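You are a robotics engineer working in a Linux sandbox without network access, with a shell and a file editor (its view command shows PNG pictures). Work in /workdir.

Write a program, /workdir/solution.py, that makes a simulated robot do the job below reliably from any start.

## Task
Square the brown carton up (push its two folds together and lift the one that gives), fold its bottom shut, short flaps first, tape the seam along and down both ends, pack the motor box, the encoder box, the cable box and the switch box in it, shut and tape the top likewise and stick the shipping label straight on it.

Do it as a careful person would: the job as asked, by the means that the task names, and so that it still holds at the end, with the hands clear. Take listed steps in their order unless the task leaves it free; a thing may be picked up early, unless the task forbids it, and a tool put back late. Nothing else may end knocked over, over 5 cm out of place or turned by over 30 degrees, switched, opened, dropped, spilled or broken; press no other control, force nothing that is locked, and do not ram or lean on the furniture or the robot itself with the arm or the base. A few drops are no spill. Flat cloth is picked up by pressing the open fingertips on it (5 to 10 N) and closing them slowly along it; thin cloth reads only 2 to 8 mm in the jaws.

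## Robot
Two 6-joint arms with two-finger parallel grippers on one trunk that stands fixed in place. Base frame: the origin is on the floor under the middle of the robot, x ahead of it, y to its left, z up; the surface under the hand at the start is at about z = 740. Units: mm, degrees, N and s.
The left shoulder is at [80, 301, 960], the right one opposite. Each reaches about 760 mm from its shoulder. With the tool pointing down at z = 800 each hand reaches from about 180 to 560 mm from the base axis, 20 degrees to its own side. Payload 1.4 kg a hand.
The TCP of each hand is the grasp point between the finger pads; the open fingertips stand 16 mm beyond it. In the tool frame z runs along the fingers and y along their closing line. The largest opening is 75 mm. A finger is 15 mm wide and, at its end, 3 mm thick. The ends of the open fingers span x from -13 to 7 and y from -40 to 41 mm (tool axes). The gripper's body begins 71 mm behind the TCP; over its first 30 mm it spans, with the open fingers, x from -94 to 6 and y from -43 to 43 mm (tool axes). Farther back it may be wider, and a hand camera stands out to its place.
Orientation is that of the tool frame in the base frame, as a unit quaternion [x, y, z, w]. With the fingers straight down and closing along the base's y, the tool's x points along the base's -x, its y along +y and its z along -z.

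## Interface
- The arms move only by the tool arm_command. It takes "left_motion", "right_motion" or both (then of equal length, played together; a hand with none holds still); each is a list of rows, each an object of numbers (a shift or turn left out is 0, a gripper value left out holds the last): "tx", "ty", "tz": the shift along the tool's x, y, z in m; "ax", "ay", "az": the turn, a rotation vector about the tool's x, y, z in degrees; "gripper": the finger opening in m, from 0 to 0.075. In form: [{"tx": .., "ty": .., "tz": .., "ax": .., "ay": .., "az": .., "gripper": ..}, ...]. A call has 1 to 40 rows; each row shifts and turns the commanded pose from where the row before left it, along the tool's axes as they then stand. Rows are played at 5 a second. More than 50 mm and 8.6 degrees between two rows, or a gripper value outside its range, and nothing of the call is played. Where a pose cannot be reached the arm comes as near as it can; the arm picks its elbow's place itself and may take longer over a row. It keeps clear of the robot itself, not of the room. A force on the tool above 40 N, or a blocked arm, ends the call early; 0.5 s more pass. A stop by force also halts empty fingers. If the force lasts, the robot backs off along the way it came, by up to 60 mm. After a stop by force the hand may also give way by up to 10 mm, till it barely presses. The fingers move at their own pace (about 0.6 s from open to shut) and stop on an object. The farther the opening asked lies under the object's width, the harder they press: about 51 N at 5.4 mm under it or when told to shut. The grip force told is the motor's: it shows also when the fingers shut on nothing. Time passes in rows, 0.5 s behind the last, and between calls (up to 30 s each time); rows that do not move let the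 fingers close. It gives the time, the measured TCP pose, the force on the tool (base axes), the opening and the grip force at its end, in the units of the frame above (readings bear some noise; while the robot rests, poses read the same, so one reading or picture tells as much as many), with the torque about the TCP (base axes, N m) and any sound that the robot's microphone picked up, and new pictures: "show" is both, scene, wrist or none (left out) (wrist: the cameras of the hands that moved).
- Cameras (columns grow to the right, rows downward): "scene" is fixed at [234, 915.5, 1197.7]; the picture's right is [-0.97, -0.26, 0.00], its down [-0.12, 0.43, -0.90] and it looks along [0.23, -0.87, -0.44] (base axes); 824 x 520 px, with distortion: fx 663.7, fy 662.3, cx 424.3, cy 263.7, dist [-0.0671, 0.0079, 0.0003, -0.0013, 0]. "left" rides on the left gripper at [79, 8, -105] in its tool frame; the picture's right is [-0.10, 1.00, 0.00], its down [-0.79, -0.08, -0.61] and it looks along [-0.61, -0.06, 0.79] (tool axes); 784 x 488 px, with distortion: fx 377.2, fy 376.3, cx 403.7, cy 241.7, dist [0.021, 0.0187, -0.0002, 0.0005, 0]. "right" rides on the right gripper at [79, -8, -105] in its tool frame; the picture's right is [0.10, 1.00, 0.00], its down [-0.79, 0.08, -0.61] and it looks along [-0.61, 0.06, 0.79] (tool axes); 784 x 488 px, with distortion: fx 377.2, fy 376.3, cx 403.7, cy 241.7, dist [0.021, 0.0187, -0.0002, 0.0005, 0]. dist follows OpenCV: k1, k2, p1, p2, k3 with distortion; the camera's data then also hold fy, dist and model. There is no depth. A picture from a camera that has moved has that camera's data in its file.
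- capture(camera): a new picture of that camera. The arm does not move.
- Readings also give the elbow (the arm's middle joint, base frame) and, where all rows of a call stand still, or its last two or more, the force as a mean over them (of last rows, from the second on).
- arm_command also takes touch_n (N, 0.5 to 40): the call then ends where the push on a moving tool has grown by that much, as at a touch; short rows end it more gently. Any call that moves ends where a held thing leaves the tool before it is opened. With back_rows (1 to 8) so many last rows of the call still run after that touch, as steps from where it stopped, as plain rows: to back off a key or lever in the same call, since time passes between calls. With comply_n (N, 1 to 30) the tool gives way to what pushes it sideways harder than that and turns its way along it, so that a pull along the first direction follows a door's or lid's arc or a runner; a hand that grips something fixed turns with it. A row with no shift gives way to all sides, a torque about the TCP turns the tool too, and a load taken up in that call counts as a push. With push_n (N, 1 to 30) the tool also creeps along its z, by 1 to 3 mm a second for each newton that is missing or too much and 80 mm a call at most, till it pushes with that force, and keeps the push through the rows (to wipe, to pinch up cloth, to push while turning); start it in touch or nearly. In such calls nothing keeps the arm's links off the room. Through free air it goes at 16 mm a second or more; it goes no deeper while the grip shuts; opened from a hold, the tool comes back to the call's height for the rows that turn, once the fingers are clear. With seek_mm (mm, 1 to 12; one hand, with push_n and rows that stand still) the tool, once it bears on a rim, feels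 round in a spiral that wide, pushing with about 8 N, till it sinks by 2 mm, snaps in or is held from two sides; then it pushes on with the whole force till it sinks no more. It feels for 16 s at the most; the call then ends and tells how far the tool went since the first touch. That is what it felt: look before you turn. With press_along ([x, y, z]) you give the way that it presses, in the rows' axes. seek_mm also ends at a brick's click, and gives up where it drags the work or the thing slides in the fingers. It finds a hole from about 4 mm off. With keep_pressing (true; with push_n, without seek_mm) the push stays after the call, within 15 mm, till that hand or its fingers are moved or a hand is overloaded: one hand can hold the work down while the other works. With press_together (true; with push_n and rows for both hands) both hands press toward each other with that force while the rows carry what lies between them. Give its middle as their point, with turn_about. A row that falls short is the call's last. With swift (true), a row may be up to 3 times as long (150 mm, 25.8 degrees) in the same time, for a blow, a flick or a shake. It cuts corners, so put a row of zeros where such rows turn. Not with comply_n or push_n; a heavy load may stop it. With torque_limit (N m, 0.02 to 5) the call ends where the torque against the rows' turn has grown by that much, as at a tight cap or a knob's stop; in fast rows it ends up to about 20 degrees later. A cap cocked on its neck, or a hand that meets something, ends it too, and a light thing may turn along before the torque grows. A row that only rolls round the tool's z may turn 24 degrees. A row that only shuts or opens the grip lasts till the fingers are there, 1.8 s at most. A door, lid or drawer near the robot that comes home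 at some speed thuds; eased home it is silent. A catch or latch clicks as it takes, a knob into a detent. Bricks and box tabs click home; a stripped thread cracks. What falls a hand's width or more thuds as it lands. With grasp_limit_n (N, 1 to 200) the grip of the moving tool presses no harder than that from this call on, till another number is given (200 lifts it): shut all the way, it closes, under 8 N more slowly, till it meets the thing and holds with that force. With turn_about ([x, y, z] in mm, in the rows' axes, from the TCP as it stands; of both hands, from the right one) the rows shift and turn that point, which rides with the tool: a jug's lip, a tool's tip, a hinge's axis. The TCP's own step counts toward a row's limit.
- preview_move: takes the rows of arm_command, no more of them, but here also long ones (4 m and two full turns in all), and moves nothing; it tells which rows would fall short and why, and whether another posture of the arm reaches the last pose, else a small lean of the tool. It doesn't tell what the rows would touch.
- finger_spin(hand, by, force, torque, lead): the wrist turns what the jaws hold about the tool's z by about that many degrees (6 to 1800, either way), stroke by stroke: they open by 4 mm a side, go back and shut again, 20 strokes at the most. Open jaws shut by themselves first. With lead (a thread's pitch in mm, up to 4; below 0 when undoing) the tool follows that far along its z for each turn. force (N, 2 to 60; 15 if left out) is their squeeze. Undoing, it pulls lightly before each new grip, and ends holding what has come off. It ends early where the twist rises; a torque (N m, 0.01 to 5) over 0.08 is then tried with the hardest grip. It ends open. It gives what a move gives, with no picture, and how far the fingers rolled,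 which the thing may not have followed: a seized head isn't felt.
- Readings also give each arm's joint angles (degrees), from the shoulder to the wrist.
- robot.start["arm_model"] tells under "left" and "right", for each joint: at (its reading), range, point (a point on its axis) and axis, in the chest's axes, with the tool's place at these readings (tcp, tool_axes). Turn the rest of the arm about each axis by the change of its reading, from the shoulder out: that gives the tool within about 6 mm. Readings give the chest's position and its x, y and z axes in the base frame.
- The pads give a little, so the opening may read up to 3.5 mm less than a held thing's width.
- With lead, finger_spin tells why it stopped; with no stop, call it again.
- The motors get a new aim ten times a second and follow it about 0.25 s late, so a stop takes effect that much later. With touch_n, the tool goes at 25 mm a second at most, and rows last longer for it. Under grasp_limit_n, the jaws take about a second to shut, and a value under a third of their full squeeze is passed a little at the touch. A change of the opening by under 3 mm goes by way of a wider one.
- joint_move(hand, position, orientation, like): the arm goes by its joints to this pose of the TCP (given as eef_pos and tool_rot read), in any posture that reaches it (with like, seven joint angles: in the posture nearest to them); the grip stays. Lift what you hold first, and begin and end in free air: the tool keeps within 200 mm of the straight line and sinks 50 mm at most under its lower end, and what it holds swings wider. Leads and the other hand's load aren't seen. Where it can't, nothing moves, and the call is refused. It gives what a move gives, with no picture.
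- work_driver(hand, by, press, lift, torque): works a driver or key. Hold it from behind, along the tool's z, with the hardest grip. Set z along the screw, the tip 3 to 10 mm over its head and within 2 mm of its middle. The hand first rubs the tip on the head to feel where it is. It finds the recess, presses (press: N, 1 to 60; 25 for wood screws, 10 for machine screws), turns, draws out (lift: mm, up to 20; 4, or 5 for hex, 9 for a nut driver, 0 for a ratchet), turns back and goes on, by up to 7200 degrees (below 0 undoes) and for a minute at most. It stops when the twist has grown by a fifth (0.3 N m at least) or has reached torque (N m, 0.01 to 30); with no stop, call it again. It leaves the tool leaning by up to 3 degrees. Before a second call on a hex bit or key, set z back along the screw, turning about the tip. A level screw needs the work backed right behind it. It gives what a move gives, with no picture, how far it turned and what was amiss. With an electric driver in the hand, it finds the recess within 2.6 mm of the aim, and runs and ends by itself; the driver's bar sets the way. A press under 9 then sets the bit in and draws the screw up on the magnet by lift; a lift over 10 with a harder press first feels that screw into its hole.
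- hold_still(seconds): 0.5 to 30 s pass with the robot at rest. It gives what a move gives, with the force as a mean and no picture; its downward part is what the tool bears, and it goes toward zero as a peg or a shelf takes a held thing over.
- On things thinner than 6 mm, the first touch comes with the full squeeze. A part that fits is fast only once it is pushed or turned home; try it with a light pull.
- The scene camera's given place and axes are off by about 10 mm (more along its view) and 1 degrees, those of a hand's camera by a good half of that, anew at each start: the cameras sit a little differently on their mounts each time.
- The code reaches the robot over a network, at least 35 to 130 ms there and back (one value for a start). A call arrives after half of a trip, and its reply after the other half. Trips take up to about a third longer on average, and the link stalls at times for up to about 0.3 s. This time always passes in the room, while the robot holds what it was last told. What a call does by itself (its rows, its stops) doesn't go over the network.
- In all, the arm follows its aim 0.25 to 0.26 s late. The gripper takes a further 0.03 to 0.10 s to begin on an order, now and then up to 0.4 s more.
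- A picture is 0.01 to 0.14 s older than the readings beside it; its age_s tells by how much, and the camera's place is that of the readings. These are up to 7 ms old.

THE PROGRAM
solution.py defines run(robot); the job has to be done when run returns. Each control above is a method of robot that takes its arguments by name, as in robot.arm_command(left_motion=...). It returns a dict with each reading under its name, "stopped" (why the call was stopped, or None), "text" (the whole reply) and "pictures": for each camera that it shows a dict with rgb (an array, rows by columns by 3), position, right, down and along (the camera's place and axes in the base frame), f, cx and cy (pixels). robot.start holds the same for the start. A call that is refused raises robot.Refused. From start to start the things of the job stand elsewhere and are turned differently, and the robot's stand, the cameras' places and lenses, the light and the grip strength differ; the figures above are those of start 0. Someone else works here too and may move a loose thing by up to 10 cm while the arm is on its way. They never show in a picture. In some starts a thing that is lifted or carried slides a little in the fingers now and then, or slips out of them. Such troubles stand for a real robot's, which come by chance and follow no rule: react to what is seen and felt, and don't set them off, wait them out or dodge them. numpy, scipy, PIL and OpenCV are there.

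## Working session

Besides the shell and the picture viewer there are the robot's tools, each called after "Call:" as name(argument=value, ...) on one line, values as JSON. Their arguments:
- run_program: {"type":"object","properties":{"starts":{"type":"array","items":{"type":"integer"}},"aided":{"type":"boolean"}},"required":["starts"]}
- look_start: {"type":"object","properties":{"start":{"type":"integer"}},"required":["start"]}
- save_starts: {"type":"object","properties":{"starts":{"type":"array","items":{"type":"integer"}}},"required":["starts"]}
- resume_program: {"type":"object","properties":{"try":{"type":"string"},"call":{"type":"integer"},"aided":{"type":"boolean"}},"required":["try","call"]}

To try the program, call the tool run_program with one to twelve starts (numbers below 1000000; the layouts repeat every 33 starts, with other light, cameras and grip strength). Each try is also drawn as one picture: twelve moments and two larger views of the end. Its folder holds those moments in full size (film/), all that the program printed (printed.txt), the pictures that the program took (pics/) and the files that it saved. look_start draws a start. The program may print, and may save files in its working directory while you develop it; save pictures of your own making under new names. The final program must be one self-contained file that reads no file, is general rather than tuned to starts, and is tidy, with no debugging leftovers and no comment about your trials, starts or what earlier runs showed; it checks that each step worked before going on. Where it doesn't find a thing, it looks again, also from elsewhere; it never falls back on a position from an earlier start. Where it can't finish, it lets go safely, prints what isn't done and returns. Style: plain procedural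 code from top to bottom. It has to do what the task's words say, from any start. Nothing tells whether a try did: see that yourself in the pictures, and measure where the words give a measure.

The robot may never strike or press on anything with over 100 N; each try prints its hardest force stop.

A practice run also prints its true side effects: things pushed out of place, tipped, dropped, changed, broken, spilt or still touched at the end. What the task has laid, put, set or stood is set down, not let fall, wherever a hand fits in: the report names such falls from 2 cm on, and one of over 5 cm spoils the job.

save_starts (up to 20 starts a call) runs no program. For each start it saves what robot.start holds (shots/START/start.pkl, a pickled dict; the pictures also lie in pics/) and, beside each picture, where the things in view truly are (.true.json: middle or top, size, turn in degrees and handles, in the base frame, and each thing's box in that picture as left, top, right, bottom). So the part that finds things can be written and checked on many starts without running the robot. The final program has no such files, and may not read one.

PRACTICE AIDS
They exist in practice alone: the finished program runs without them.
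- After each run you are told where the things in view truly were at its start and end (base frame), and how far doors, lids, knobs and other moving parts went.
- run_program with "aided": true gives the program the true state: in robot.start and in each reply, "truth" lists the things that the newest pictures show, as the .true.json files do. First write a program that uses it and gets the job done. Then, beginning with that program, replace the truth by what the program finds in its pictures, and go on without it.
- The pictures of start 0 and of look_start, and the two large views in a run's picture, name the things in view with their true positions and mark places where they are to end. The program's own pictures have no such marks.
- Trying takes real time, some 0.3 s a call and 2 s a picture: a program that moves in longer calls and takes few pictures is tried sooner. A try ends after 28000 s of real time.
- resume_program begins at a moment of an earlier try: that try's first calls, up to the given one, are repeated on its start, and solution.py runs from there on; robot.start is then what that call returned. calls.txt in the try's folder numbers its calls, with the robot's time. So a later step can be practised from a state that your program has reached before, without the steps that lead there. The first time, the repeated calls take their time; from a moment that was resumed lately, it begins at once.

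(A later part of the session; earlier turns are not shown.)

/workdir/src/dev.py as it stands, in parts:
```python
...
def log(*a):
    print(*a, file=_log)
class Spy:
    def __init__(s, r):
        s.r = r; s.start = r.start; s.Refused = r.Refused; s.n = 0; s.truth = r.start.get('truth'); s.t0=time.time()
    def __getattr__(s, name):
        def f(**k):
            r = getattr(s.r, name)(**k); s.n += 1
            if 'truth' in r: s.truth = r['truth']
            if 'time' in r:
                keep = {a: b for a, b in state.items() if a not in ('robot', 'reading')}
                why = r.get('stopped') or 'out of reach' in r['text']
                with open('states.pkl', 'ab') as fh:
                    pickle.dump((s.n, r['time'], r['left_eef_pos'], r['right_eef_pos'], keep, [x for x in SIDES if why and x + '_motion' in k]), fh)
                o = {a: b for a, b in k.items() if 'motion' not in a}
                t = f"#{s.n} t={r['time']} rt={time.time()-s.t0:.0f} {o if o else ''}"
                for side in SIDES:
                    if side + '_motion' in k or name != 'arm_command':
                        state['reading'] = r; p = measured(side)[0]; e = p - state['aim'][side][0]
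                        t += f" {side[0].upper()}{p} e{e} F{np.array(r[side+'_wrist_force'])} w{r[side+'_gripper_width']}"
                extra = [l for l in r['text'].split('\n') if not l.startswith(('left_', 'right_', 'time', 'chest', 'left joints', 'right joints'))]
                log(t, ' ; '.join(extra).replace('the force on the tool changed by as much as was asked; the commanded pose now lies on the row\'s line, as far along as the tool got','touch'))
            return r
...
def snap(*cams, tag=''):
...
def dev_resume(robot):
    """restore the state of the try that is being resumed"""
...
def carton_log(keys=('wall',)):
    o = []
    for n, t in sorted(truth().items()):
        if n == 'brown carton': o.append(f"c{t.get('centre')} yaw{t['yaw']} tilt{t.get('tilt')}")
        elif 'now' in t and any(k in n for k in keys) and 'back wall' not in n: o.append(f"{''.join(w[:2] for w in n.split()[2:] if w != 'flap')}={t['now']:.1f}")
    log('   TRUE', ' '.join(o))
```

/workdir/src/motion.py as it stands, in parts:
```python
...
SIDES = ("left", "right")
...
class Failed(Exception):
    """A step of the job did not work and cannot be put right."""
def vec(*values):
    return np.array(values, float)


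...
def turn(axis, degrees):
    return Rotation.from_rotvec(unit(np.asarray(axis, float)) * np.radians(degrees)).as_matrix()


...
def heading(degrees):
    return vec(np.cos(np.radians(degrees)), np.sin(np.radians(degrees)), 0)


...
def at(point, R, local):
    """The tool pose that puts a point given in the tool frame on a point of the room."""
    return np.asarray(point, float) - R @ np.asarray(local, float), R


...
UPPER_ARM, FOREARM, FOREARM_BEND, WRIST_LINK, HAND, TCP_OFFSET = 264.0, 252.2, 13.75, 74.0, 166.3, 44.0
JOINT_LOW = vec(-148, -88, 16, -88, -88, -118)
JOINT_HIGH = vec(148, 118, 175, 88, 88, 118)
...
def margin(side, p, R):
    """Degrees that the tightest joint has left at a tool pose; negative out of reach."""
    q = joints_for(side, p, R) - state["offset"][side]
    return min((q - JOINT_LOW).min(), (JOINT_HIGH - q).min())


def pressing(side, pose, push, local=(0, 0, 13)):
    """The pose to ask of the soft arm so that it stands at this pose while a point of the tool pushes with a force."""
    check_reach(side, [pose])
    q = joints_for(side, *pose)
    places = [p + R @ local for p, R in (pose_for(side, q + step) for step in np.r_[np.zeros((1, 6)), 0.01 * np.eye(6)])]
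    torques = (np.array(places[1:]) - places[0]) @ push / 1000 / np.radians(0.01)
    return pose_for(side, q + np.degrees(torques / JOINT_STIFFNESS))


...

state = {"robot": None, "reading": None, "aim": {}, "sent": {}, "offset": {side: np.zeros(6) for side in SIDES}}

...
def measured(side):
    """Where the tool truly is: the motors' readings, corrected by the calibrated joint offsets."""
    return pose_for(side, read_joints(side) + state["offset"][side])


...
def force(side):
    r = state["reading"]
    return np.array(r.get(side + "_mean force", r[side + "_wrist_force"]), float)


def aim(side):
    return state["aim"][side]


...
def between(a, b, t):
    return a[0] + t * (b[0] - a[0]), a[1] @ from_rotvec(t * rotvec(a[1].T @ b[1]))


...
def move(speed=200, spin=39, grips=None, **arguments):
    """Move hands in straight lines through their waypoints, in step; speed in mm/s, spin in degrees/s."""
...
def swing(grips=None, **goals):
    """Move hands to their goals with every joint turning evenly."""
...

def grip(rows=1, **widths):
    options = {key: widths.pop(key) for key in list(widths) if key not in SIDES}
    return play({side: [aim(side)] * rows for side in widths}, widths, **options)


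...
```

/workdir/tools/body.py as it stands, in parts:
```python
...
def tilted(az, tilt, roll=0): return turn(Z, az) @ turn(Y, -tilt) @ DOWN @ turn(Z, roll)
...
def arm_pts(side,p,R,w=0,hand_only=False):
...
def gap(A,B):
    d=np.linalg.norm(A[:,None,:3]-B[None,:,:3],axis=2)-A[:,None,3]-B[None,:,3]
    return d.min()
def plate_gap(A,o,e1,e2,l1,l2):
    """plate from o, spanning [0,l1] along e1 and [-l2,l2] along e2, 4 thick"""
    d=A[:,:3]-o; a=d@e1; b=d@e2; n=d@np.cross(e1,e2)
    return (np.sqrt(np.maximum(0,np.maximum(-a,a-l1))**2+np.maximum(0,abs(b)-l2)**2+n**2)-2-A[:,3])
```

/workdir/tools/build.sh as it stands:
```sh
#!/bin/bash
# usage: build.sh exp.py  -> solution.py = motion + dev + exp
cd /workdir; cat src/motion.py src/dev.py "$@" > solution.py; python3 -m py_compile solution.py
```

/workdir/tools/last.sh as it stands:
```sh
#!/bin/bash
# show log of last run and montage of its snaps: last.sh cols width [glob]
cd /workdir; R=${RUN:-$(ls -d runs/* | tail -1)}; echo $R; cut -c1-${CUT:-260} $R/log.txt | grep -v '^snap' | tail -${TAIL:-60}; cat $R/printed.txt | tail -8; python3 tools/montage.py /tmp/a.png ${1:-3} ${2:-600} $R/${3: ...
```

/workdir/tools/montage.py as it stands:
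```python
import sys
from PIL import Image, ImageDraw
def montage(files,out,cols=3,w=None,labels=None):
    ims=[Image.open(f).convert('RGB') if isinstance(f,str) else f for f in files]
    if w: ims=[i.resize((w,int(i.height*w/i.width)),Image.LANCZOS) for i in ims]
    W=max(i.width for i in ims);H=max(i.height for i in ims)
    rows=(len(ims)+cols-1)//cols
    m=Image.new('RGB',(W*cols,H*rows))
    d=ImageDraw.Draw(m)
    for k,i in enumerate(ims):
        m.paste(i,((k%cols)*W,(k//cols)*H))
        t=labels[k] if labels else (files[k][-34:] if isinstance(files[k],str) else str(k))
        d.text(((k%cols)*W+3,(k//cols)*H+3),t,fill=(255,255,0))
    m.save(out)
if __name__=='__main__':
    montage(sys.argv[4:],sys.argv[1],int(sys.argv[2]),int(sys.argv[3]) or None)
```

Call:
resume_program(try="029_start4", call=55, aided=true)

```text
start 4: the program crashed; ended at 90 s after 13 calls; force stops 0; side effects: none; picture: runs/031_start4/film.png
truly, at the start (base frame, mm): brown carton middle [430.0, 105.0, 742.0], turned -90.0 degrees; motor box middle [492.0, 329.0, 760.0], turned -51.0 degrees; brown carton inside top [385.0, 105.0, 828.0], turned -90.0 degrees; encoder box middle [512.0, 459.0, 757.0], turned -89.0 degrees; cable box middle [634.0, 184.0, 754.0], turned -118.0 degrees; switch box middle [625.0, 440.0, 755.0], turned 146.0 degrees; shipping label middle [625.0, -335.0, 815.0], turned -90.0 degrees; tennis ball middle [360.0, 500.0, 777.0], turned -90.0 degrees; brown carton back bottom flap middle [336.0, -65.0, 752.0], turned to 0.0 degrees (shut 90.0, open 0.0); brown carton right bottom flap middle [340.0, -100.0, 745.0], turned to -0.0 degrees (shut 90.0, open 0.0); white dish middle [360.0, 500.0, 751.0], turned -90.0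 degrees; brown carton back wall middle [430.0, -65.0, 752.0], turned to 178.0 degrees (shut 90.0, open 0.0); brown carton front bottom flap middle [336.0, 105.0, 742.0], turned to 0.0 degrees (shut 90.0, open 0.0); brown carton right wall middle [430.0, -100.0, 745.0], turned to 2.0 degrees (shut 90.0, open 0.0); blue shorts middle [26.0, 643.0, 766.0], its own corners (two of the hem, then the upper outer ends) [[76.0, 628.0, 741.0], [-6.0, 598.0, 741.0], [-17.0, 655.0, 761.0], [-9.0, 674.0, 741.0]], the middle of its top edge [-56.0, 623.0, 759.0], 28% lying open; brown carton left bottom flap middle [340.0, 140.0, 749.0], turned to 0.0 degrees (shut 90.0, open 0.0)
truly, at the end (base frame, mm): brown carton middle [359.0, 5.0, 876.0], turned -102.0 degrees; brown carton inside top [444.0, -13.0, 921.0], turned -102.0 degrees; encoder box middle [512.0, 459.0, 757.0], turned -89.0 degrees; shipping label middle [625.0, -335.0, 815.0], turned -90.0 degrees; brown carton front bottom flap middle [365.0, 4.0, 970.0], turned to 7.1 degrees (shut 90.0, open 0.0); brown carton left bottom flap middle [458.0, 61.0, 922.0], turned to 91.2 degrees (shut 90.0, open 0.0); brown carton right bottom flap middle [429.0, -94.0, 923.0], turned to 90.2 degrees (shut 90.0, open 0.0); brown carton back bottom flap middle [509.0, -33.0, 966.0], turned to 27.1 degrees (shut 90.0, open 0.0); brown carton left wall middle [469.0, 103.0, 876.0], turned to 87.7 degrees (shut 90.0, open 0.0); brown carton right wall middle [419.0, -136.0, 876.0], turned to 87.7 degrees (shut 90.0, open 0.0); brown carton back wall middle [528.0, -37.0, 876.0], turned to 92.3 degrees (shut 90.0, open 0.0); brown carton front top flap middle [359.0, 5.0, 783.0], turned to -1.2 degrees (shut 90.0, open 0.0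); brown carton left top flap middle [469.0, 103.0, 787.0], turned to -0.0 degrees (shut 90.0, open 0.0); brown carton right top flap middle [419.0, -136.0, 787.0], turned to -0.0 degrees (shut 90.0, open 0.0); brown carton back top flap middle [527.0, -37.0, 783.0], turned to 1.1 degrees (shut 90.0, open 0.0); red tape gun middle [394.0, -356.0, 769.0], turned 10.0 degrees
truly, parts that move: brown carton back bottom flap turns from 90 (shut) to 0 (open) degrees: 0 at the start, 0 to 62 on the way, 27.1 at the end; brown carton right bottom flap turns from 90 (shut) to 0 (open) degrees: -0 at the start, -0 to 151.4 on the way, 90.2 at the end; brown carton back wall turns from 90 (shut) to 0 (open) degrees: 178 at the start, 89.4 to 178 on the way, 92.3 at the end; brown carton front bottom flap turns from 90 (shut) to 0 (open) degrees: 0 at the start, 0 to 26 on the way, 7.1 at the end; brown carton right wall turns from 90 (shut) to 0 (open) degrees: 2 at the start, 2 to 90.6 on the way, 87.7 at the end; brown carton left bottom flap turns from 90 (shut) to 0 (open) degrees: 0 at the start, 0 to 153.6 on the way, 91.2 at the end; brown carton left wall turns from 90 (shut) to 0 (open) degrees: 90.6 at the start, 87.7 to 90.6 on the way, 87.7 at the end; brown carton left top flap turns from 90 (shut) to 0 (open) degrees: 0 at the start, 0 to 0 on the way, -0 at the end
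Traceback (most recent call last):
  File "solution.py", line 367, in run
    move(left=Q(85),grips={'left':60})
              ~^^^^
  File "solution.py", line 366, in <lambda>
    Q=lambda h,f=0: pressing('left',at(c-50*u+h*Z,RL,(0,0,13)),-f*Z)
                    ~~~~~~~~^^^^^^^^^^^^^^^^^^^^^^^^^^^^^^^^^^^^^^^^
  File "solution.py", line 110, in pressing
    check_reach(side, [pose])
    ~~~~~~~~~~~^^^^^^^^^^^^^^
  File "solution.py", line 168, in check_reach
    raise Failed(f"the {side} hand cannot reach {np.round(p)}")
<run_path>.Failed: the left hand cannot reach [ 456.   41. 1024.]
```

```bash
cd /workdir; CUT=190 tools/last.sh 3 500
```

```text
runs/031_start4
resumed /workdir/runs/029_start4/states.pkl 55
#56 t=69.2 rt=1  L[ 399.2  125.8 1045.2] e[ 1.9  0.1 -1.1] F[ 1.  -1.1  0.4] w0.0 R[ 391.8 -124.1 1042.9] e[ 1.1 -0.4 -3.3] F[1.1 1.  0.4] w0.0 
#57 t=72.2 rt=4  L[ 301.2   11.8 1041.4] e[ 2.9  0.1 -0.6] F[ 2.2 -2.9  1.6] w0.0 R[ 497.4  -12.1 1046.2] e[-1.  -3.5  3. ] F[-6.5 -3.2 -3.8] w0.0 
#58 t=73.2 rt=6  L[298.   11.6 998.9] e[ 3.7 -0.3 -0.1] F[ 1.2 -1.   1.1] w0.0 R[ 503.3   -8.5 1002.1] e[0.9 0.3 1.9] F[3.3 2.1 1.7] w0.0 
#59 t=76.7 rt=12  L[342.9  14.2 984.9] e[-18.2 -10.1   8. ] F[-4.7 -0.3  4.4] w0.0 R[428.3 -11.9 978.9] e[35.4  4.8 23.5] F[ 1.1 -2.5  1.9] w0.0 
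   TRUE c[327.0, 5.0, 878.0] yaw-94.0 tilt91 babo=59.6 frbo=20.0 lebo=91.5 lewa=87.7 ribo=90.0 riwa=87.7
#61 t=78.6 rt=17  L[352.9  31.4 945. ] e[-3.1 -7.2 13.1] F[-3.8 -0.3  5.5] w0.0 R[400.4 -23.1 941.6] e[16.7  8.9 15.6] F[4.2 1.8 3.3] w0.0 
   TRUE c[352.0, 7.0, 876.0] yaw-95.0 tilt90 babo=27.1 frbo=3.9 lebo=91.4 lewa=87.7 ribo=89.8 riwa=87.7
#63 t=80.3 rt=21  L[358.9  28.7 943. ] e[ 25.3 -25.2  54.5] F[-4.1  2.1 15.6] w0.0 R[411.  -32.9 915.8] e[28.2 12.4 21.5] F[2.7 1.7 0.4] w0.0 
#64 t=84.8 rt=26 {'seconds': 4} L[359.4  28.7 943.2] e[ 25.8 -25.3  54.6] F[-5.3  2.2 17.6] w0.0 R[410.8 -33.  915.7] e[28.1 12.3 21.4] F[5.7 1.4 2.9] w0.0 
   TRUE c[361.0, 6.0, 876.0] yaw-95.0 tilt90 babo=27.1 frbo=2.2 lebo=91.3 lewa=87.8 ribo=96.5 riwa=87.8
#66 t=87.5 rt=31  L[ 363.5   11.5 1021.5] e[0.6 2.1 1.5] F[-2.1  1.4 -1.6] w0.0 R[ 421.2   -8.4 1020. ] e[ 0.1 -2.5 -2.4] F[ 0.7 -0.7 -1.5] w0.0 
#67 t=89.5 rt=33  R[ 362.4 -258.5 1060.1] e[ 1.2 -2.6 -2.4] F[-0.1  0.2 -1.7] w0.0 
   TRUE c[359.0, 5.0, 876.0] yaw-102.0 tilt90 babo=27.1 frbo=7.1 lebo=91.2 lewa=87.7 ribo=90.2 riwa=87.7
    Q=lambda h,f=0: pressing('left',at(c-50*u+h*Z,RL,(0,0,13)),-f*Z)
                    ~~~~~~~~^^^^^^^^^^^^^^^^^^^^^^^^^^^^^^^^^^^^^^^^
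  File "solution.py", line 110, in pressing
    check_reach(side, [pose])
    ~~~~~~~~~~~^^^^^^^^^^^^^^
  File "solution.py", line 168, in check_reach
    raise Failed(f"the {side} hand cannot reach {np.round(p)}")
<run_path>.Failed: the left hand cannot reach [ 456.   41. 1024.]
```

View /tmp/a.png

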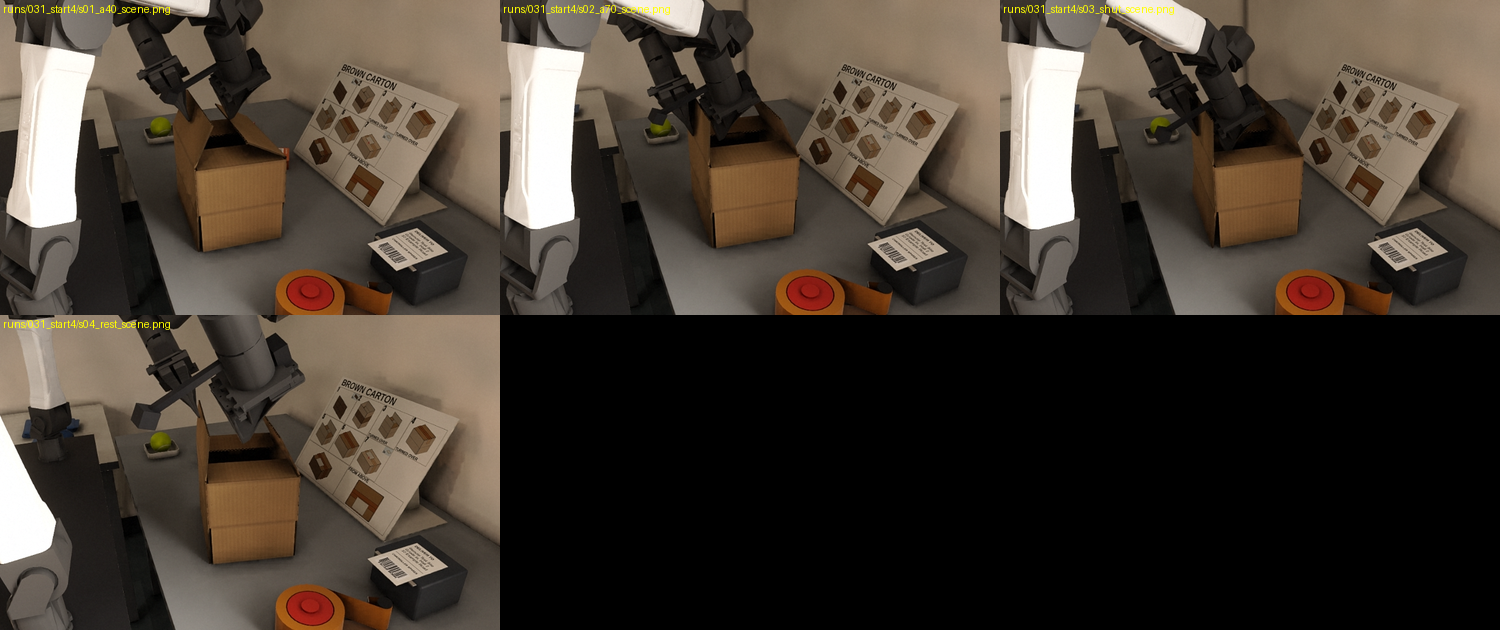

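```bash
cd /workdir; cat > /tmp/t.py <<'E'
exec(open('/workdir/tools/body.py').read())
import itertools
u=heading(-90); fwd=X
def P(s,c,a,R,du=0,r=62,g=5,w=0):
    n=fwd*s; t=np.radians(a); out=(-np.cos(t)*n+np.sin(t)*Z)
    return at(c+du*u-86.5*n+r*(np.sin(t)*n+np.cos(t)*Z)+g*out+n*w/2,R,(0,0,13))
def flapgap(Q,c,s,a,p=None):
    if p is not None: Q=Q[np.linalg.norm(Q[:,:3]-p,axis=1)>45]
    n=fwd*s; t=np.radians(a)
    return min(plate_gap(Q,c-86.5*n,np.sin(t)*n+np.cos(t)*Z,u,85,118).min(),plate_gap(Q,c-86.5*n,-Z,u,180,122).min())
res=[]
c=vec(390,0,927.5)
Ls={k:[arm_pts('left',*P(1,c,a,tilted(-90,k,0),-45,w=44),44)[::2] for a in (0,30,60,90)] for k in (25,35)}
for az,t,r in itertools.product((40,60,75,90),(15,25,35),(-60,-30,0,30,60,90)):
    R=tilted(az,t,r)
    ms=[margin('right',*P(-1,vec(cx,0,zz),90,R,40)) for cx,zz in ((350,927),(420,927),(350,845),(420,845))]
    if min(ms)<12: continue
    B=arm_pts('right',*P(-1,c,90,R,40))
    C=min(flapgap(B,c,1,a) for a in range(0,71,10))
    G=[min(gap(A,B[::2]) for A in L) for L in Ls.values()]
    res.append((min(C,max(G)),round(C),np.round(G),np.round(ms),(az,t,r)))
res.sort(key=lambda r:-r[0])
for r in res[:12]: print(r[1:])
for k in (25,35,45): print(k,[[round(margin('left',*P(1,vec(cx,0,927),a,tilted(az,k,az+90+0),-45,w=44,r=r))) for a,r in ((0,105),(0,62),(45,62),(90,62))] for cx in (350,420) for az in (-90,-70)])
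E
time python3 /tmp/t.py
```

```text
(17, array([21., 41.]), array([27., 16., 44., 34.]), (75, 15, 90))
(16, array([15., 32.]), array([39., 29., 56., 46.]), (90, 35, 30))
(14, array([23., 36.]), array([31., 23., 49., 40.]), (60, 15, 90))
(12, array([ 9., 28.]), array([41., 32., 59., 49.]), (90, 35, 0))
(11, array([17., 35.]), array([49., 41., 63., 58.]), (75, 35, 30))
(17, array([3., 9.]), array([32., 22., 49., 40.]), (90, 25, 0))
(17, array([4., 9.]), array([30., 19., 47., 36.]), (90, 25, 30))
(12, array([1., 9.]), array([38., 30., 56., 47.]), (75, 25, 0))
(9, array([38., 59.]), array([31., 19., 47., 36.]), (90, 25, 90))
(8, array([42., 62.]), array([38., 27., 55., 44.]), (90, 35, 60))
(8, array([16., 34.]), array([32., 25., 50., 42.]), (40, 15, 60))
(7, array([26., 46.]), array([29., 17., 46., 35.]), (90, 25, 60))
25 [[16, 26, 27, 34], [23, 32, 34, 43], [10, 21, 20, 27], [20, 30, 30, 38]]
35 [[25, 35, 36, 43], [34, 44, 47, 56], [20, 30, 29, 36], [33, 42, 43, 51]]
45 [[35, 45, 45, 50], [47, 51, 54, 50], [30, 39, 38, 45], [46, 56, 57, 60]]
real	0m6.730s
user	0m4.987s
sys	0m1.771s
```

```bash
cd /workdir; cat > exp/e18.py <<'E'
def run(robot):
    dev_resume(robot); rb=state['robot']
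    c=vec(395.5,0,927.5); u=heading(-92); fwd=np.cross(Z,u)
    def P(s,a,R,du,r=60,gap=5,f=0,w=0,extra=0):
        side='left' if s>0 else 'right'
        n=fwd*s; t=np.radians(a); out=(-np.cos(t)*n+np.sin(t)*Z)
        p=c+du*u-86.5*n+r*(np.sin(t)*n+np.cos(t)*Z)+gap*out+n*w/2
        return pressing(side,at(p,R,(0,0,13)),-f*out+extra)
    A,B=(vec(0,0,0),tilted(45,38,-35)),(vec(0,0,0),tilted(90,35,15))
    F=lambda a: 7.5*min(1,(a+2)/17)
    def far(a,gap=5,**k): return P(-1,a,between(A,B,np.clip(a/70,0,1))[1],20,gap=gap+max(0,22*np.tan(np.radians(24-a))),**k)
    brace=lambda f,**k: P(1,0,tilted(-50,50,0),20,f=f,**{'r':30,'gap':7,**k})
    p,R=aim('left');p2,R2=aim('right')
    move(left=(p+vec(0,30,45),turn(X,-10)@R),right=(p2+vec(0,-30,45),turn(X,10)@R2))
    swing(left=brace(0,r=110,gap=25),right=far(0,r=105,gap=8))
    move(left=brace(0,gap=20),right=far(0,gap=14))
    S=(0,8,16,24,32,40,50)
    move(left=[brace(0.8*F(a)*np.cos(np.radians(a+15))) for a in S],right=[far(a,f=F(a)*(0.8+0.2*min(1,a/30))) for a in S],speed=60)
    snap('scene',tag='a50'); carton_log(('wall','bottom flap'))
    move(left=[brace(0,gap=15),brace(0,gap=50,r=70)],right=[far(60,f=8),far(70,f=8)],speed=80)
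    move(right=[far(80,f=9,gap=3),far(90,f=18,gap=2)],speed=60)
    snap('scene',tag='far'); carton_log(('wall','bottom flap'))
    near=lambda a,**k: P(1,a,tilted(-88,42,0),-45,**{'w':44,'gap':3,**k})
    swing(left=near(0,r=115,gap=10),grips={'left':44})
    move(left=near(0,gap=10))
    S=(0,8,16,24,32,40,50,60,70,80)
    move(left=[near(a,f=F(a)*1.1) for a in S],right=[far(90,f=18,gap=2,extra=-fwd*0.6*F(a)*np.cos(np.radians(a))) for a in S],speed=60)
    snap('scene',tag='near'); carton_log(('wall','bottom flap'))
    move(left=near(90,f=20,gap=2),speed=60)
    move(right=[far(90,gap=2),far(90,gap=50)],speed=100)
    p,R=aim('right'); move(right=(p+vec(-40,-250,20),R))
    snap('scene','left',tag='held'); carton_log(('wall','bottom flap'))
E
tools/build.sh exp/e18.py
```

```text
(no output)
```

Call:
resume_program(try="029_start4", call=55, aided=true)

```text
start 4: the program ran to its end; ended at 93 s after 17 calls; force stops 0; side effects: spares carton front bottom is still touched; picture: runs/032_start4/film.png
truly, at the start (base frame, mm): brown carton middle [430.0, 105.0, 742.0], turned -90.0 degrees; motor box middle [492.0, 329.0, 760.0], turned -51.0 degrees; brown carton inside top [385.0, 105.0, 828.0], turned -90.0 degrees; encoder box middle [512.0, 459.0, 757.0], turned -89.0 degrees; cable box middle [634.0, 184.0, 754.0], turned -118.0 degrees; switch box middle [625.0, 440.0, 755.0], turned 146.0 degrees; shipping label middle [625.0, -335.0, 815.0], turned -90.0 degrees; tennis ball middle [360.0, 500.0, 777.0], turned -90.0 degrees; brown carton back bottom flap middle [336.0, -65.0, 752.0], turned to 0.0 degrees (shut 90.0, open 0.0); brown carton right bottom flap middle [340.0, -100.0, 745.0], turned to -0.0 degrees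 (shut 90.0, open 0.0); white dish middle [360.0, 500.0, 751.0], turned -90.0 degrees; brown carton back wall middle [430.0, -65.0, 752.0], turned to 178.0 degrees (shut 90.0, open 0.0); brown carton front bottom flap middle [336.0, 105.0, 742.0], turned to 0.0 degrees (shut 90.0, open 0.0); brown carton right wall middle [430.0, -100.0, 745.0], turned to 2.0 degrees (shut 90.0, open 0.0); blue shorts middle [26.0, 643.0, 766.0], its own corners (two of the hem, then the upper outer ends) [[76.0, 628.0, 741.0], [-6.0, 598.0, 741.0], [-17.0, 655.0, 761.0], [-9.0, 674.0, 741.0]], the middle of its top edge [-56.0, 623.0, 759.0], 28% lying open; brown carton left bottom flap middle [340.0, 140.0, 749.0], turned to 0.0 degrees (shut 90.0, open 0.0)
truly, at the end (base frame, mm): brown carton middle [323.0, 3.0, 875.0], turned -92.0 degrees; brown carton inside top [410.0, 1.0, 918.0], turned -92.0 degrees; cable box middle [634.0, 184.0, 754.0], turned -118.0 degrees; shipping label middle [625.0, -335.0, 815.0], turned -90.0 degrees; brown carton front bottom flap middle [337.0, 3.0, 967.0], turned to 17.2 degrees (shut 90.0, open 0.0); brown carton left bottom flap middle [411.0, 76.0, 919.0], turned to 91.5 degrees (shut 90.0, open 0.0); brown carton back bottom flap middle [462.0, -7.0, 950.0], turned to 53.1 degrees (shut 90.0, open 0.0); brown carton left wall middle [413.0, 119.0, 874.0], turned to 87.7 degrees (shut 90.0, open 0.0); brown carton right bottom flap middle [409.0, -81.0, 920.0], turned to 90.1 degrees (shut 90.0, open 0.0); brown carton back wall middle [496.0, -8.0, 873.0], turned to 92.3 degrees (shut 90.0, open 0.0); brown carton front top flap middle [313.0, 3.0, 782.0], turned to -10.8 degrees (shut 90.0, open 0.0); brown carton right wall middle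 [406.0, -124.0, 874.0], turned to 87.7 degrees (shut 90.0, open 0.0); red tape gun middle [394.0, -356.0, 769.0], turned 10.0 degrees; brown carton right top flap middle [404.0, -124.0, 784.0], turned to -0.0 degrees (shut 90.0, open 0.0); label feeder middle [651.0, -335.0, 777.0], turned -90.0 degrees
truly, parts that move: brown carton back bottom flap turns from 90 (shut) to 0 (open) degrees: 0 at the start, 0 to 90.3 on the way, 53.1 at the end; brown carton right bottom flap turns from 90 (shut) to 0 (open) degrees: -0 at the start, -0 to 90.2 on the way, 90.1 at the end; brown carton back wall turns from 90 (shut) to 0 (open) degrees: 178 at the start, 89.6 to 178 on the way, 92.3 at the end; brown carton front bottom flap turns from 90 (shut) to 0 (open) degrees: 0 at the start, 0 to 17.3 on the way, 17.2 at the end; brown carton right wall turns from 90 (shut) to 0 (open) degrees: 2 at the start, 2 to 90.4 on the way, 87.7 at the end; brown carton left bottom flap turns from 90 (shut) to 0 (open) degrees: 0 at the start, 0 to 91.6 on the way, 91.5 at the end; brown carton left wall turns from 90 (shut) to 0 (open) degrees: 90.4 at the start, 87.7 to 90.4 on the way, 87.7 at the end; brown carton left top flap turns from 90 (shut) to 0 (open) degrees: 0 at the start, 0 to 0 on the way, 0 at the end
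```

```bash
cd /workdir; CUT=190 tools/last.sh 3 500
```

```text
runs/032_start4
resumed /workdir/runs/029_start4/states.pkl 55
#56 t=69.2 rt=1  L[ 399.2  125.8 1045.2] e[ 1.9  0.1 -1.1] F[ 1.  -1.1  0.4] w0.0 R[ 391.8 -124.1 1042.9] e[ 1.1 -0.4 -3.3] F[1.1 1.  0.4] w0.0 
#57 t=71.2 rt=3  L[ 279.6   -8.5 1044.1] e[ 2.6 -0.  -1.7] F[ 1.1 -1.7  0.8] w0.0 R[ 491.1  -32.4 1045.8] e[-2.3 -3.1  3.1] F[-2.4 -1.5 -0.9] w0.0 
#58 t=72.3 rt=4  L[283.9  -9.7 968.6] e[ 1.9 -1.   2.8] F[-0.2  0.8  0.7] w0.0 R[ 502.1  -29.  1007.3] e[2.7 0.5 9.6] F[2.7 2.6 1.5] w0.0 
#59 t=75.5 rt=11  L[299.   -8.7 968. ] e[-7.9 -0.2 -5.1] F[-2.6  0.1  0.4] w0.0 R[431.6 -31.7 978.2] e[37.9  7.5 26. ] F[6.7 2.1 5.1] w0.0 
   TRUE c[303.0, 4.0, 876.0] yaw-91.0 tilt90 babo=53.8 frbo=5.1 lebo=91.5 lewa=87.7 ribo=90.1 riwa=87.7
#61 t=77.4 rt=15  L[ 253.9   -6.4 1003.2] e[ 1.9  1.2 -2.7] F[-0.7  0.4 -1.9] w0.0 R[413.7 -32.7 954.8] e[14.8  9.4 21.4] F[0.8 0.  4.6] w0.0 
#62 t=79.2 rt=18  R[416.4 -34.7 938.2] e[23.2 30.4 62.3] F[ 0.9 -0.7 19.3] w0.0 
   TRUE c[296.0, 4.0, 876.0] yaw-92.0 tilt90 babo=90.3 frbo=1.4 lebo=91.5 lewa=87.7 ribo=90.1 riwa=87.7
#64 t=81.0 rt=21  L[ 322.9   56.8 1052.4] e[0.6 0.5 0.3] F[-2.3  1.  -1. ] w43.7 
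#65 t=82.0 rt=23  L[323.7  55.1 997.4] e[ 1.4 -1.2  0.2] F[ 3.4 -0.9  1.5] w43.7 
#66 t=86.5 rt=29  L[361.8  55.9 960. ] e[-23.3 -15.5  38.8] F[-4.5  1.1 17.3] w44.5 R[438.  -34.7 934.1] e[50.2 30.4 58.1] F[-0.4 -1.3 14.5] w0.0 
   TRUE c[322.0, 3.0, 875.0] yaw-92.0 tilt91 babo=90.3 frbo=17.0 lebo=91.5 lewa=87.7 ribo=90.1 riwa=87.7
#68 t=88.4 rt=34  L[360.2  57.9 952.3] e[ 12.5 -43.7  82.3] F[ 0.2 -1.4 33.2] w45.4 
#69 t=90.5 rt=36  R[423.9 -33.7 987.4] e[ 2.6 -5.4 -0.7] F[-3.7 -2.1 -2.2] w0.0 
   LOW MARGIN right -1.5 [ 381.3 -278.4 1008.1] [ -6.7  15.4  81.9  87.3  34.7 -83.1]
#70 t=92.5 rt=39  R[ 379.6 -278.9 1004.4] e[-1.7 -0.6 -3.8] F[-2.2  0.1 -1.3] w0.0 
   TRUE c[323.0, 3.0, 875.0] yaw-92.0 tilt91 babo=53.1 frbo=17.2 lebo=91.5 lewa=87.7 ribo=90.1 riwa=87.7
```

View /tmp/a.png

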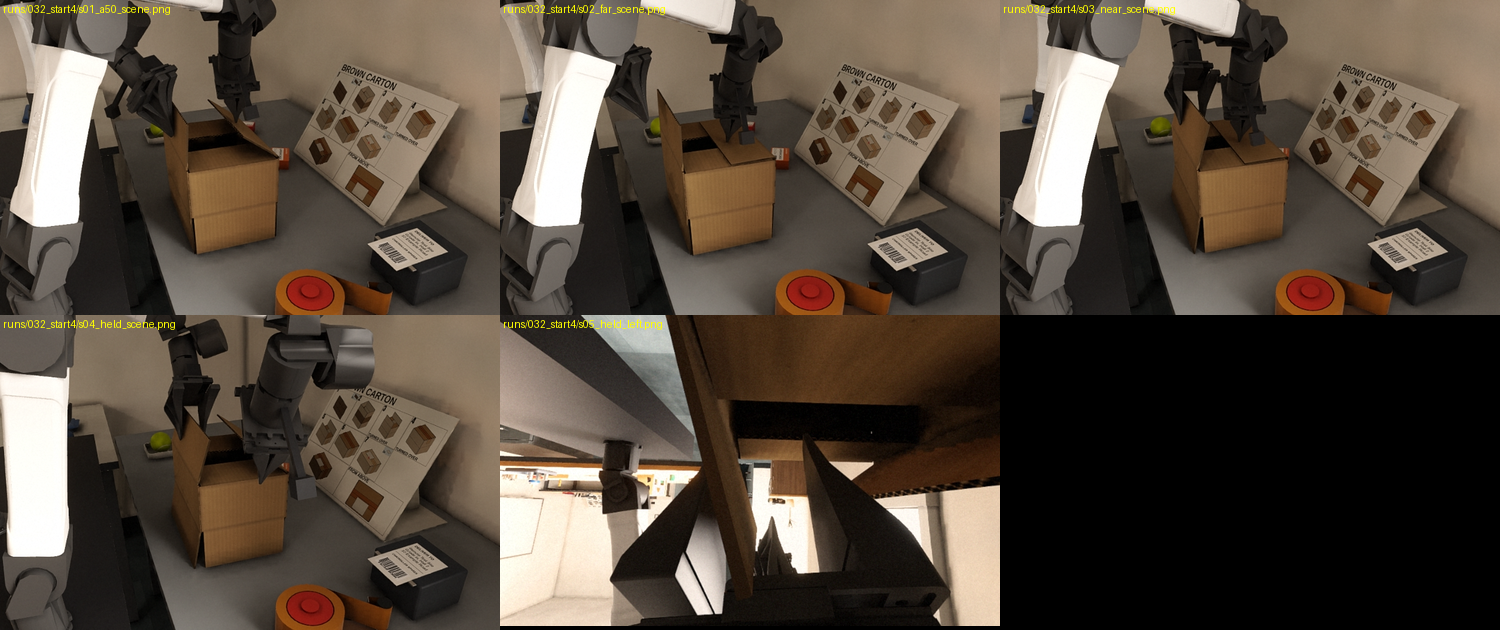

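```bash
cd /workdir
python3 - <<'E'
s=open('src/motion.py').read()
s=s.replace('''def grip(rows=1''','''def contact(pose, push=(0, 0, 0), local=FINGERTIP, yields=None):
    """One step of guided work: the tool's pose, the force at its working point, and the axis left to that force."""
    held = np.eye(3) if yields is None else np.eye(3) - np.outer(yields, yields)
    return pose, np.asarray(push, float), np.asarray(local, float), held


def guide(fresh=False, speed=80, grips=None, **ways):
    """Lead hands through contact steps, correcting after each one what the load has pushed them off their places.

    Returns how far each hand's working point stayed behind its last step."""
    lag = {}
    for side in ways:
        if fresh:
            state["bias"][side] = np.zeros(3)
    for k in range(max(map(len, ways.values()))):
        steps = {side: way[min(k, len(way) - 1)] for side, way in ways.items()}
        goals = {}
        for side, (pose, push, local, held) in steps.items():
            state["bias"][side] = held @ state["bias"][side]
            p, R = pressing(side, pose, push, local)
            goals[side] = p + state["bias"][side], R
        why = move(speed=speed, grips=grips, **goals)
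        if why:
            raise Failed(why)
        for side, (pose, push, local, held) in steps.items():
            p, R = measured(side)
            lag[side] = pose[0] + pose[1] @ local - p - R @ local
            bias = state["bias"][side] + 0.8 * held @ lag[side]
            state["bias"][side] = bias * min(1, 40 / max(np.linalg.norm(bias), 1))
    return lag


def grip(rows=1''')
s=s.replace('''state = {"robot": None, "reading": None, "aim": {}, "sent": {}, "offset": {side: np.zeros(6) for side in SIDES}}''','''state = {"robot": None, "reading": None, "aim": {}, "sent": {}, "bias": {side: np.zeros(3) for side in SIDES},
         "offset": {side: np.zeros(6) for side in SIDES}}''')
s=s.replace("def pressing(side, pose, push, local=(0, 0, 13)):","def pressing(side, pose, push, local=FINGERTIP):")
s=s.replace("JOINT_LOW =","FINGERTIP = vec(0, 0, 13)\nJOINT_LOW =",1)
open('src/motion.py','w').write(s)
s=open('src/dev.py').read()
s+='''
_guide=guide
def guide(fresh=False, speed=80, grips=None, **ways):
    n=max(map(len, ways.values())); state['robot'].quiet=True
    for k in range(n):
        lag=_guide(fresh and k==0, speed, grips, **{s:[w[min(k,len(w)-1)]] for s,w in ways.items()})
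        log(f"#{state['robot'].n} t={state['reading']['time']} guide", *[f"{s[0].upper()}{measured(s)[0]} lag{lag[s]} bias{state['bias'][s]} F{force(s)}" for s in ways])
    state['robot'].quiet=False
    return lag
'''
s=s.replace("                log(t, ' ; '","                if not s.quiet or why: log(t, ' ; '").replace("s.t0=time.time()","s.t0=time.time(); s.quiet=False")
open('src/dev.py','w').write(s)
E
cat > exp/e19.py <<'E'
def run(robot):
    dev_resume(robot); rb=state['robot']
    c=vec(395.5,0,927.5); u=heading(-92); fwd=np.cross(Z,u)
    def P(s,a,R,du,r=62,gap=5,f=0,w=0,extra=0,yields=None):
        n=fwd*s; t=np.radians(a); out=(-np.cos(t)*n+np.sin(t)*Z)
        p=c+du*u-86.5*n+r*(np.sin(t)*n+np.cos(t)*Z)+gap*out+n*w/2
        return contact(at(p,R,(0,0,13)),-f*out+extra,yields=yields)
    A,B=(vec(0,0,0),tilted(45,38,-35)),(vec(0,0,0),tilted(90,35,15))
    F=lambda a: 7.5*min(1,(a+2)/20)
    def far(a,gap=5,**k): return P(-1,a,between(A,B,np.clip(a/70,0,1))[1],20,gap=gap+max(0,22*np.tan(np.radians(24-a))),**k)
    brace=lambda f,**k: P(1,0,tilted(-50,50,0),20,f=f,**{'r':30,'gap':7,**k})
    p,R=aim('left');p2,R2=aim('right')
    move(left=(p+vec(0,30,45),turn(X,-10)@R),right=(p2+vec(0,-30,45),turn(X,10)@R2))
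    swing(left=brace(0,r=110,gap=25)[0],right=far(0,r=105,gap=12)[0])
    move(left=brace(0,gap=20)[0],right=far(0,gap=18)[0])
    S=(0,10,20,32,45,60,75)
    guide(True,left=[brace(F(a)*np.cos(np.radians(a+10))) for a in S],right=[far(a,f=F(a)*(0.8+0.2*min(1,a/30))) for a in S])
    guide(right=[far(90,f=18,gap=2,yields=Z)]*2)
    move(left=brace(0,gap=50,r=70)[0])
    snap('scene',tag='far'); carton_log(('wall','bottom flap','top flap'))
    near=lambda a,**k: P(1,a,tilted(-88,42,0),-45,**{'w':44,'gap':3,'r':66,**k})
    swing(left=near(0,r=115,gap=15)[0],grips={'left':44})
    move(left=near(0,gap=15)[0])
    state['bias']['left']*=0
    for S in ((0,10,20,32),(45,60,75)):
        guide(left=[near(a,f=F(a)) for a in S],right=[far(90,f=18,gap=2,yields=Z,extra=-fwd*F(a)*np.cos(np.radians(a))) for a in S])
        snap('scene',tag='near'); carton_log(('wall','bottom flap','top flap'))
    guide(left=[near(90,f=18,gap=2,yields=Z)]*2,right=[far(90,f=8,gap=2,yields=Z),far(90,gap=10)])
    p,R=far(90,gap=50)[0]; move(right=[(p,R),(p+vec(-20,-200,0),R)])
    snap('scene','left',tag='held'); carton_log(('wall','bottom flap','top flap'))
E
tools/build.sh exp/e19.py
```

```text
(no output)
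```

Call:
resume_program(try="029_start4", call=55, aided=true)

```text
start 4: the program ran to its end; ended at 97 s after 30 calls; force stops 0; side effects: spares carton back bottom is still touched; picture: runs/033_start4/film.png
truly, at the start (base frame, mm): brown carton middle [430.0, 105.0, 742.0], turned -90.0 degrees; motor box middle [492.0, 329.0, 760.0], turned -51.0 degrees; brown carton inside top [385.0, 105.0, 828.0], turned -90.0 degrees; encoder box middle [512.0, 459.0, 757.0], turned -89.0 degrees; cable box middle [634.0, 184.0, 754.0], turned -118.0 degrees; switch box middle [625.0, 440.0, 755.0], turned 146.0 degrees; shipping label middle [625.0, -335.0, 815.0], turned -90.0 degrees; tennis ball middle [360.0, 500.0, 777.0], turned -90.0 degrees; brown carton back bottom flap middle [336.0, -65.0, 752.0], turned to 0.0 degrees (shut 90.0, open 0.0); brown carton right bottom flap middle [340.0, -100.0, 745.0], turned to -0.0 degrees (shut 90.0, open 0.0); white dish middle [360.0, 500.0, 751.0], turned -90.0 degrees; brown carton back wall middle [430.0, -65.0, 752.0], turned to 178.0 degrees (shut 90.0, open 0.0); brown carton front bottom flap middle [336.0, 105.0, 742.0], turned to 0.0 degrees (shut 90.0, open 0.0); brown carton right wall middle [430.0, -100.0, 745.0], turned to 2.0 degrees (shut 90.0, open 0.0); blue shorts middle [26.0, 643.0, 766.0], its own corners (two of the hem, then the upper outer ends) [[76.0, 628.0, 741.0], [-6.0, 598.0, 741.0], [-17.0, 655.0, 761.0], [-9.0, 674.0, 741.0]], the middle of its top edge [-56.0, 623.0, 759.0], 28% lying open; brown carton left bottom flap middle [340.0, 140.0, 749.0], turned to 0.0 degrees (shut 90.0, open 0.0)
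truly, at the end (base frame, mm): brown carton middle [294.0, 5.0, 876.0], turned -92.0 degrees; brown carton inside top [381.0, 1.0, 920.0], turned -92.0 degrees; cable box middle [634.0, 184.0, 754.0], turned -118.0 degrees; switch box middle [625.0, 440.0, 755.0], turned 146.0 degrees; shipping label middle [625.0, -335.0, 815.0], turned -90.0 degrees; brown carton left bottom flap middle [383.0, 77.0, 921.0], turned to 91.4 degrees (shut 90.0, open 0.0); brown carton back bottom flap middle [425.0, -7.0, 925.0], turned to 90.3 degrees (shut 90.0, open 0.0); brown carton left wall middle [385.0, 120.0, 875.0], turned to 87.7 degrees (shut 90.0, open 0.0); brown carton back wall middle [467.0, -8.0, 874.0], turned to 92.3 degrees (shut 90.0, open 0.0); brown carton front bottom flap middle [295.0, 5.0, 970.0], turned to -1.4 degrees (shut 90.0, open 0.0); brown carton right bottom flap middle [380.0, -81.0, 922.0], turned to 90.1 degrees (shut 90.0, open 0.0); brown carton right wall middle [376.0, -124.0, 875.0], turned to 87.7 degrees (shut 90.0, open 0.0); brown carton back top flap middle [454.0, -8.0, 781.0], turned to 15.0 degrees (shut 90.0, open 0.0); brown carton front top flap middle [294.0, 5.0, 783.0], turned to 2.1 degrees (shut 90.0, open 0.0); brown carton right top flap middle [374.0, -124.0, 785.0], turned to 0.0 degrees (shut 90.0, open 0.0); red tape gun middle [394.0, -356.0, 769.0], turned 10.0 degrees
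truly, parts that move: brown carton back bottom flap turns from 90 (shut) to 0 (open) degrees: 0 at the start, 0 to 90.3 on the way, 90.3 at the end; brown carton right bottom flap turns from 90 (shut) to 0 (open) degrees: -0 at the start, -0 to 90.2 on the way, 90.1 at the end; brown carton back wall turns from 90 (shut) to 0 (open) degrees: 178 at the start, 89.6 to 178 on the way, 92.3 at the end; brown carton front bottom flap turns from 90 (shut) to 0 (open) degrees: 0 at the start, -1.8 to 5.8 on the way, -1.4 at the end; brown carton right wall turns from 90 (shut) to 0 (open) degrees: 2 at the start, 2 to 90.4 on the way, 87.7 at the end; brown carton left bottom flap turns from 90 (shut) to 0 (open) degrees: 0 at the start, 0 to 91.6 on the way, 91.4 at the end; brown carton left wall turns from 90 (shut) to 0 (open) degrees: 90.4 at the start, 87.7 to 90.4 on the way, 87.7 at the end; brown carton left top flap turns from 90 (shut) to 0 (open) degrees: 0 at the start, 0 to 0 on the way, -0 at the end
```

```bash
cd /workdir; CUT=200 tools/last.sh 3 500
```

```text
runs/033_start4
resumed /workdir/runs/029_start4/states.pkl 55
#56 t=69.2 rt=1  L[ 398.6  125.3 1044.2] e[ 1.3 -0.4 -2. ] F[-3.3 -0.5 -2.5] w0.0 R[ 391.6 -124.4 1043.5] e[ 0.9 -0.7 -2.7] F[3.2 1.4 2.1] w0.0 
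#57 t=71.2 rt=3  L[ 279.    -8.9 1043.7] e[ 2.1 -0.4 -2.2] F[ 1.2 -1.9  0.9] w0.0 R[ 495.6  -31.9 1045.9] e[-1.8 -2.4  3.1] F[-4.1 -2.6 -2.2] w0.0 
#58 t=72.3 rt=4  L[284.7  -8.8 967.8] e[ 2.7 -0.1  1.9] F[ 0.  -0.8  1. ] w0.0 R[ 505.3  -30.8 1004.3] e[ 1.9 -1.2  4.5] F[2.5 2.2 2.3] w0.0 
#59 t=73.5 guide L[296.1  -9.  966.6] lag[-1.1 -0.1 -0.8] bias[-0.9 -0.1 -0.6] F[ 0.5 -1.4  1.8] R[ 493.8  -30.8 1004.3] lag[-3.6  1.5 -4.7] bias[-2.9  1.2 -3.8] F[-2.8 -4.  -3. ]
#60 t=74.7 guide L[299.2  -8.2 967.1] lag[-4.4 -0.9 -1.4] bias[-4.4 -0.9 -1.7] F[-5.1  0.6 -0.7] R[ 476.7  -30.3 1002.2] lag[-1.   1.5 -1.4] bias[-3.7  2.4 -4.9] F[ 2.  -3.  -0.7]
#61 t=75.8 guide L[300.2  -8.7 967.1] lag[-5.6 -0.5 -1.4] bias[-8.9 -1.3 -2.9] F[-6.4  1.  -0.8] R[450.  -30.7 991.1] lag[12.4  2.2  7.7] bias[6.2 4.2 1.3] F[ 5.8 -0.9  3.2]
#62 t=76.6 guide L[297.   -8.8 967.1] lag[-2.5 -0.4 -1.4] bias[-10.9  -1.6  -4. ] F[-2.7  0.   1.7] R[447.7 -31.  991.2] lag[2.1 2.8 2.6] bias[7.9 6.4 3.3] F[ 1.8 -2.1  1.7]
#63 t=77.4 guide L[294.4  -9.2 967. ] lag[ 0.1 -0.  -1.4] bias[-10.8  -1.6  -5.2] F[-0.9 -0.9  0.4] R[442.9 -30.6 988.2] lag[-4.   2.5 -2.3] bias[4.7 8.4 1.5] F[ 1.3 -2.2  3.7]
#64 t=78.1 guide L[292.1  -9.9 965.5] lag[2.6 0.8 0.1] bias[-8.7 -1.  -5.1] F[-2.4  0.3 -1.2] R[439.6 -27.3 974.2] lag[-10.8  -0.8  -0.4] bias[-3.9  7.8  1.2] F[ 2.7 -2.2  4. ]
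#65 t=78.9 guide L[284.9 -11.1 962.2] lag[10.2  2.2  3.6] bias[-0.6  0.8 -2.2] F[ 0.  -1.3  1.4] R[440.6 -24.4 962.1] lag[-19.1  -3.8  -3. ] bias[-19.2   4.8  -1.2] F[7.1 2.1 7.5]
#66 t=80.5 guide R[439.4 -27.  937. ] lag[-21.9  -1.    3.2] bias[-36.7   4.    0. ] F[ 5.5  0.9 14.4]
#67 t=81.4 guide R[437.3 -26.4 936.4] lag[-20.5  -1.7   3.6] bias[-40.   2.   0.] F[ 7.6  0.5 13. ]
#68 t=82.4 rt=22  L[ 254.7   -6.3 1003.1] e[ 2.7  1.3 -2.7] F[ 0.7  0.1 -2.1] w0.0 
   TRUE c[286.0, 6.0, 876.0] yaw-92.0 tilt90 babo=90.3 bato=-5.5 frbo=1.4 frto=8.3 lebo=91.5 leto=-0.0 lewa=87.7 ribo=90.1 rito=-0.0 riwa=87.7
#70 t=84.3 rt=27  L[ 317.8   56.3 1051. ] e[ 0.5 -0.2 -1.2] F[-2.  -0.5 -1.1] w43.7 
#71 t=85.2 rt=29  L[ 322.7   55.1 1003.7] e[ 5.4 -1.3  0.5] F[ 0.3 -0.7  1.2] w43.7 
#72 t=86.2 guide L[ 335.4   56.7 1002.7] lag[-6.4 -0.7  0.4] bias[-5.1 -0.6  0.4] F[-2.8  0.1 -1.8] R[420.6 -26.5 936. ] lag[-3.2 -1.6  4.1] bias[-40.    0.6   0. ] F[ 5.1  0.8 14.1]
#73 t=87.1 guide L[ 362.2   54.7 1007.5] lag[-22.6   0.8  -4.9] bias[-23.2   0.1  -3.6] F[-1.1 -0.2 -0.1] R[397.4 -25.4 935.2] lag[21.  -2.9  4.9] bias[-23.2  -1.6   0. ] F[ 3.9 -1.6 15.7]
#74 t=87.9 guide L[370.9  58.3 999.8] lag[-20.7  -3.3   0.3] bias[-39.8  -2.6  -3.3] F[-0.8 -0.6  0.1] R[398.4 -26.1 935.1] lag[20.7 -2.1  5.1] bias[-6.6 -3.3  0. ] F[ 4.6  0.5 14.6]
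#75 t=88.9 guide L[364.1  60.4 987.3] lag[-1.  -6.   7.5] bias[-39.3  -7.2   2.6] F[-0.8  0.1  0.5] R[400.5 -26.8 935. ] lag[19.2 -1.3  5.3] bias[ 8.8 -4.4  0. ] F[ 4.   1.2 16. ]
   TRUE c[250.0, 9.0, 872.0] yaw-92.0 tilt89 babo=90.3 bato=-11.7 frbo=-1.5 frto=17.8 lebo=91.4 leto=-0.0 lewa=87.7 ribo=90.1 rito=-0.0 riwa=87.7
#77 t=89.9 guide L[366.2  58.  977.6] lag[ 9.3 -4.2  8.7] bias[-31.8 -10.5   9.6] F[-3.5  1.8 -2. ] R[406.9 -28.7 936.3] lag[13.2  0.5  4. ] bias[19.3 -4.   0. ] F[-0.4  0.9 17.3]
#78 t=90.9 guide L[371.2  57.  963.3] lag[16.  -3.9 10.1] bias[-19.  -13.6  17.6] F[-3.5  1.4 -1. ] R[417.5 -28.5 938. ] lag[2.6 0.3 2.2] bias[21.4 -3.8  0. ] F[ 0.5  2.9 16.9]
#79 t=91.6 guide L[378.4  54.4 955.2] lag[16.7 -1.6  2.6] bias[ -5.6 -14.9  19.7] F[-2.1  1.3 -0.7] R[426.1 -29.2 938.1] lag[-6.2  0.9  2. ] bias[16.4 -3.1  0. ] F[-0.1  2.7 17.1]
   TRUE c[271.0, 8.0, 876.0] yaw-92.0 tilt90 babo=90.3 bato=1.0 frbo=-1.4 frto=4.9 lebo=91.4 leto=-0.0 lewa=87.7 ribo=90.1 rito=0.0 riwa=87.7
#81 t=93.6 guide L[394.3  55.1 938.3] lag[ 3.6 -2.1  1.4] bias[ -2.7 -16.6   0. ] F[-1.7  3.9 19.6] R[440.8 -29.5 937.7] lag[-21.7   1.1   2.4] bias[-1.  -2.2  0. ] F[-0.1  1.3  5.2]
#82 t=94.7 guide L[399.7  55.  936.8] lag[-1.9 -2.1  3.1] bias[ -4.2 -18.3   0. ] F[-2.7  4.1 17.4] R[420.8 -29.6 948.5] lag[-1.7  1.2 -0.4] bias[-2.3 -1.2 -0.3] F[ 0.1 -0.3 -0.9]
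#83 t=96.9 rt=52  R[ 400.2 -228.8  986.8] e[ 0.9 -0.5 -1.4] F[-2.9  1.4 -1.6] w0.0 
   TRUE c[294.0, 5.0, 876.0] yaw-92.0 tilt91 babo=90.3 bato=15.0 frbo=-1.4 frto=2.1 lebo=91.4 leto=-0.0 lewa=87.7 ribo=90.1 rito=0.0 riwa=87.7
```

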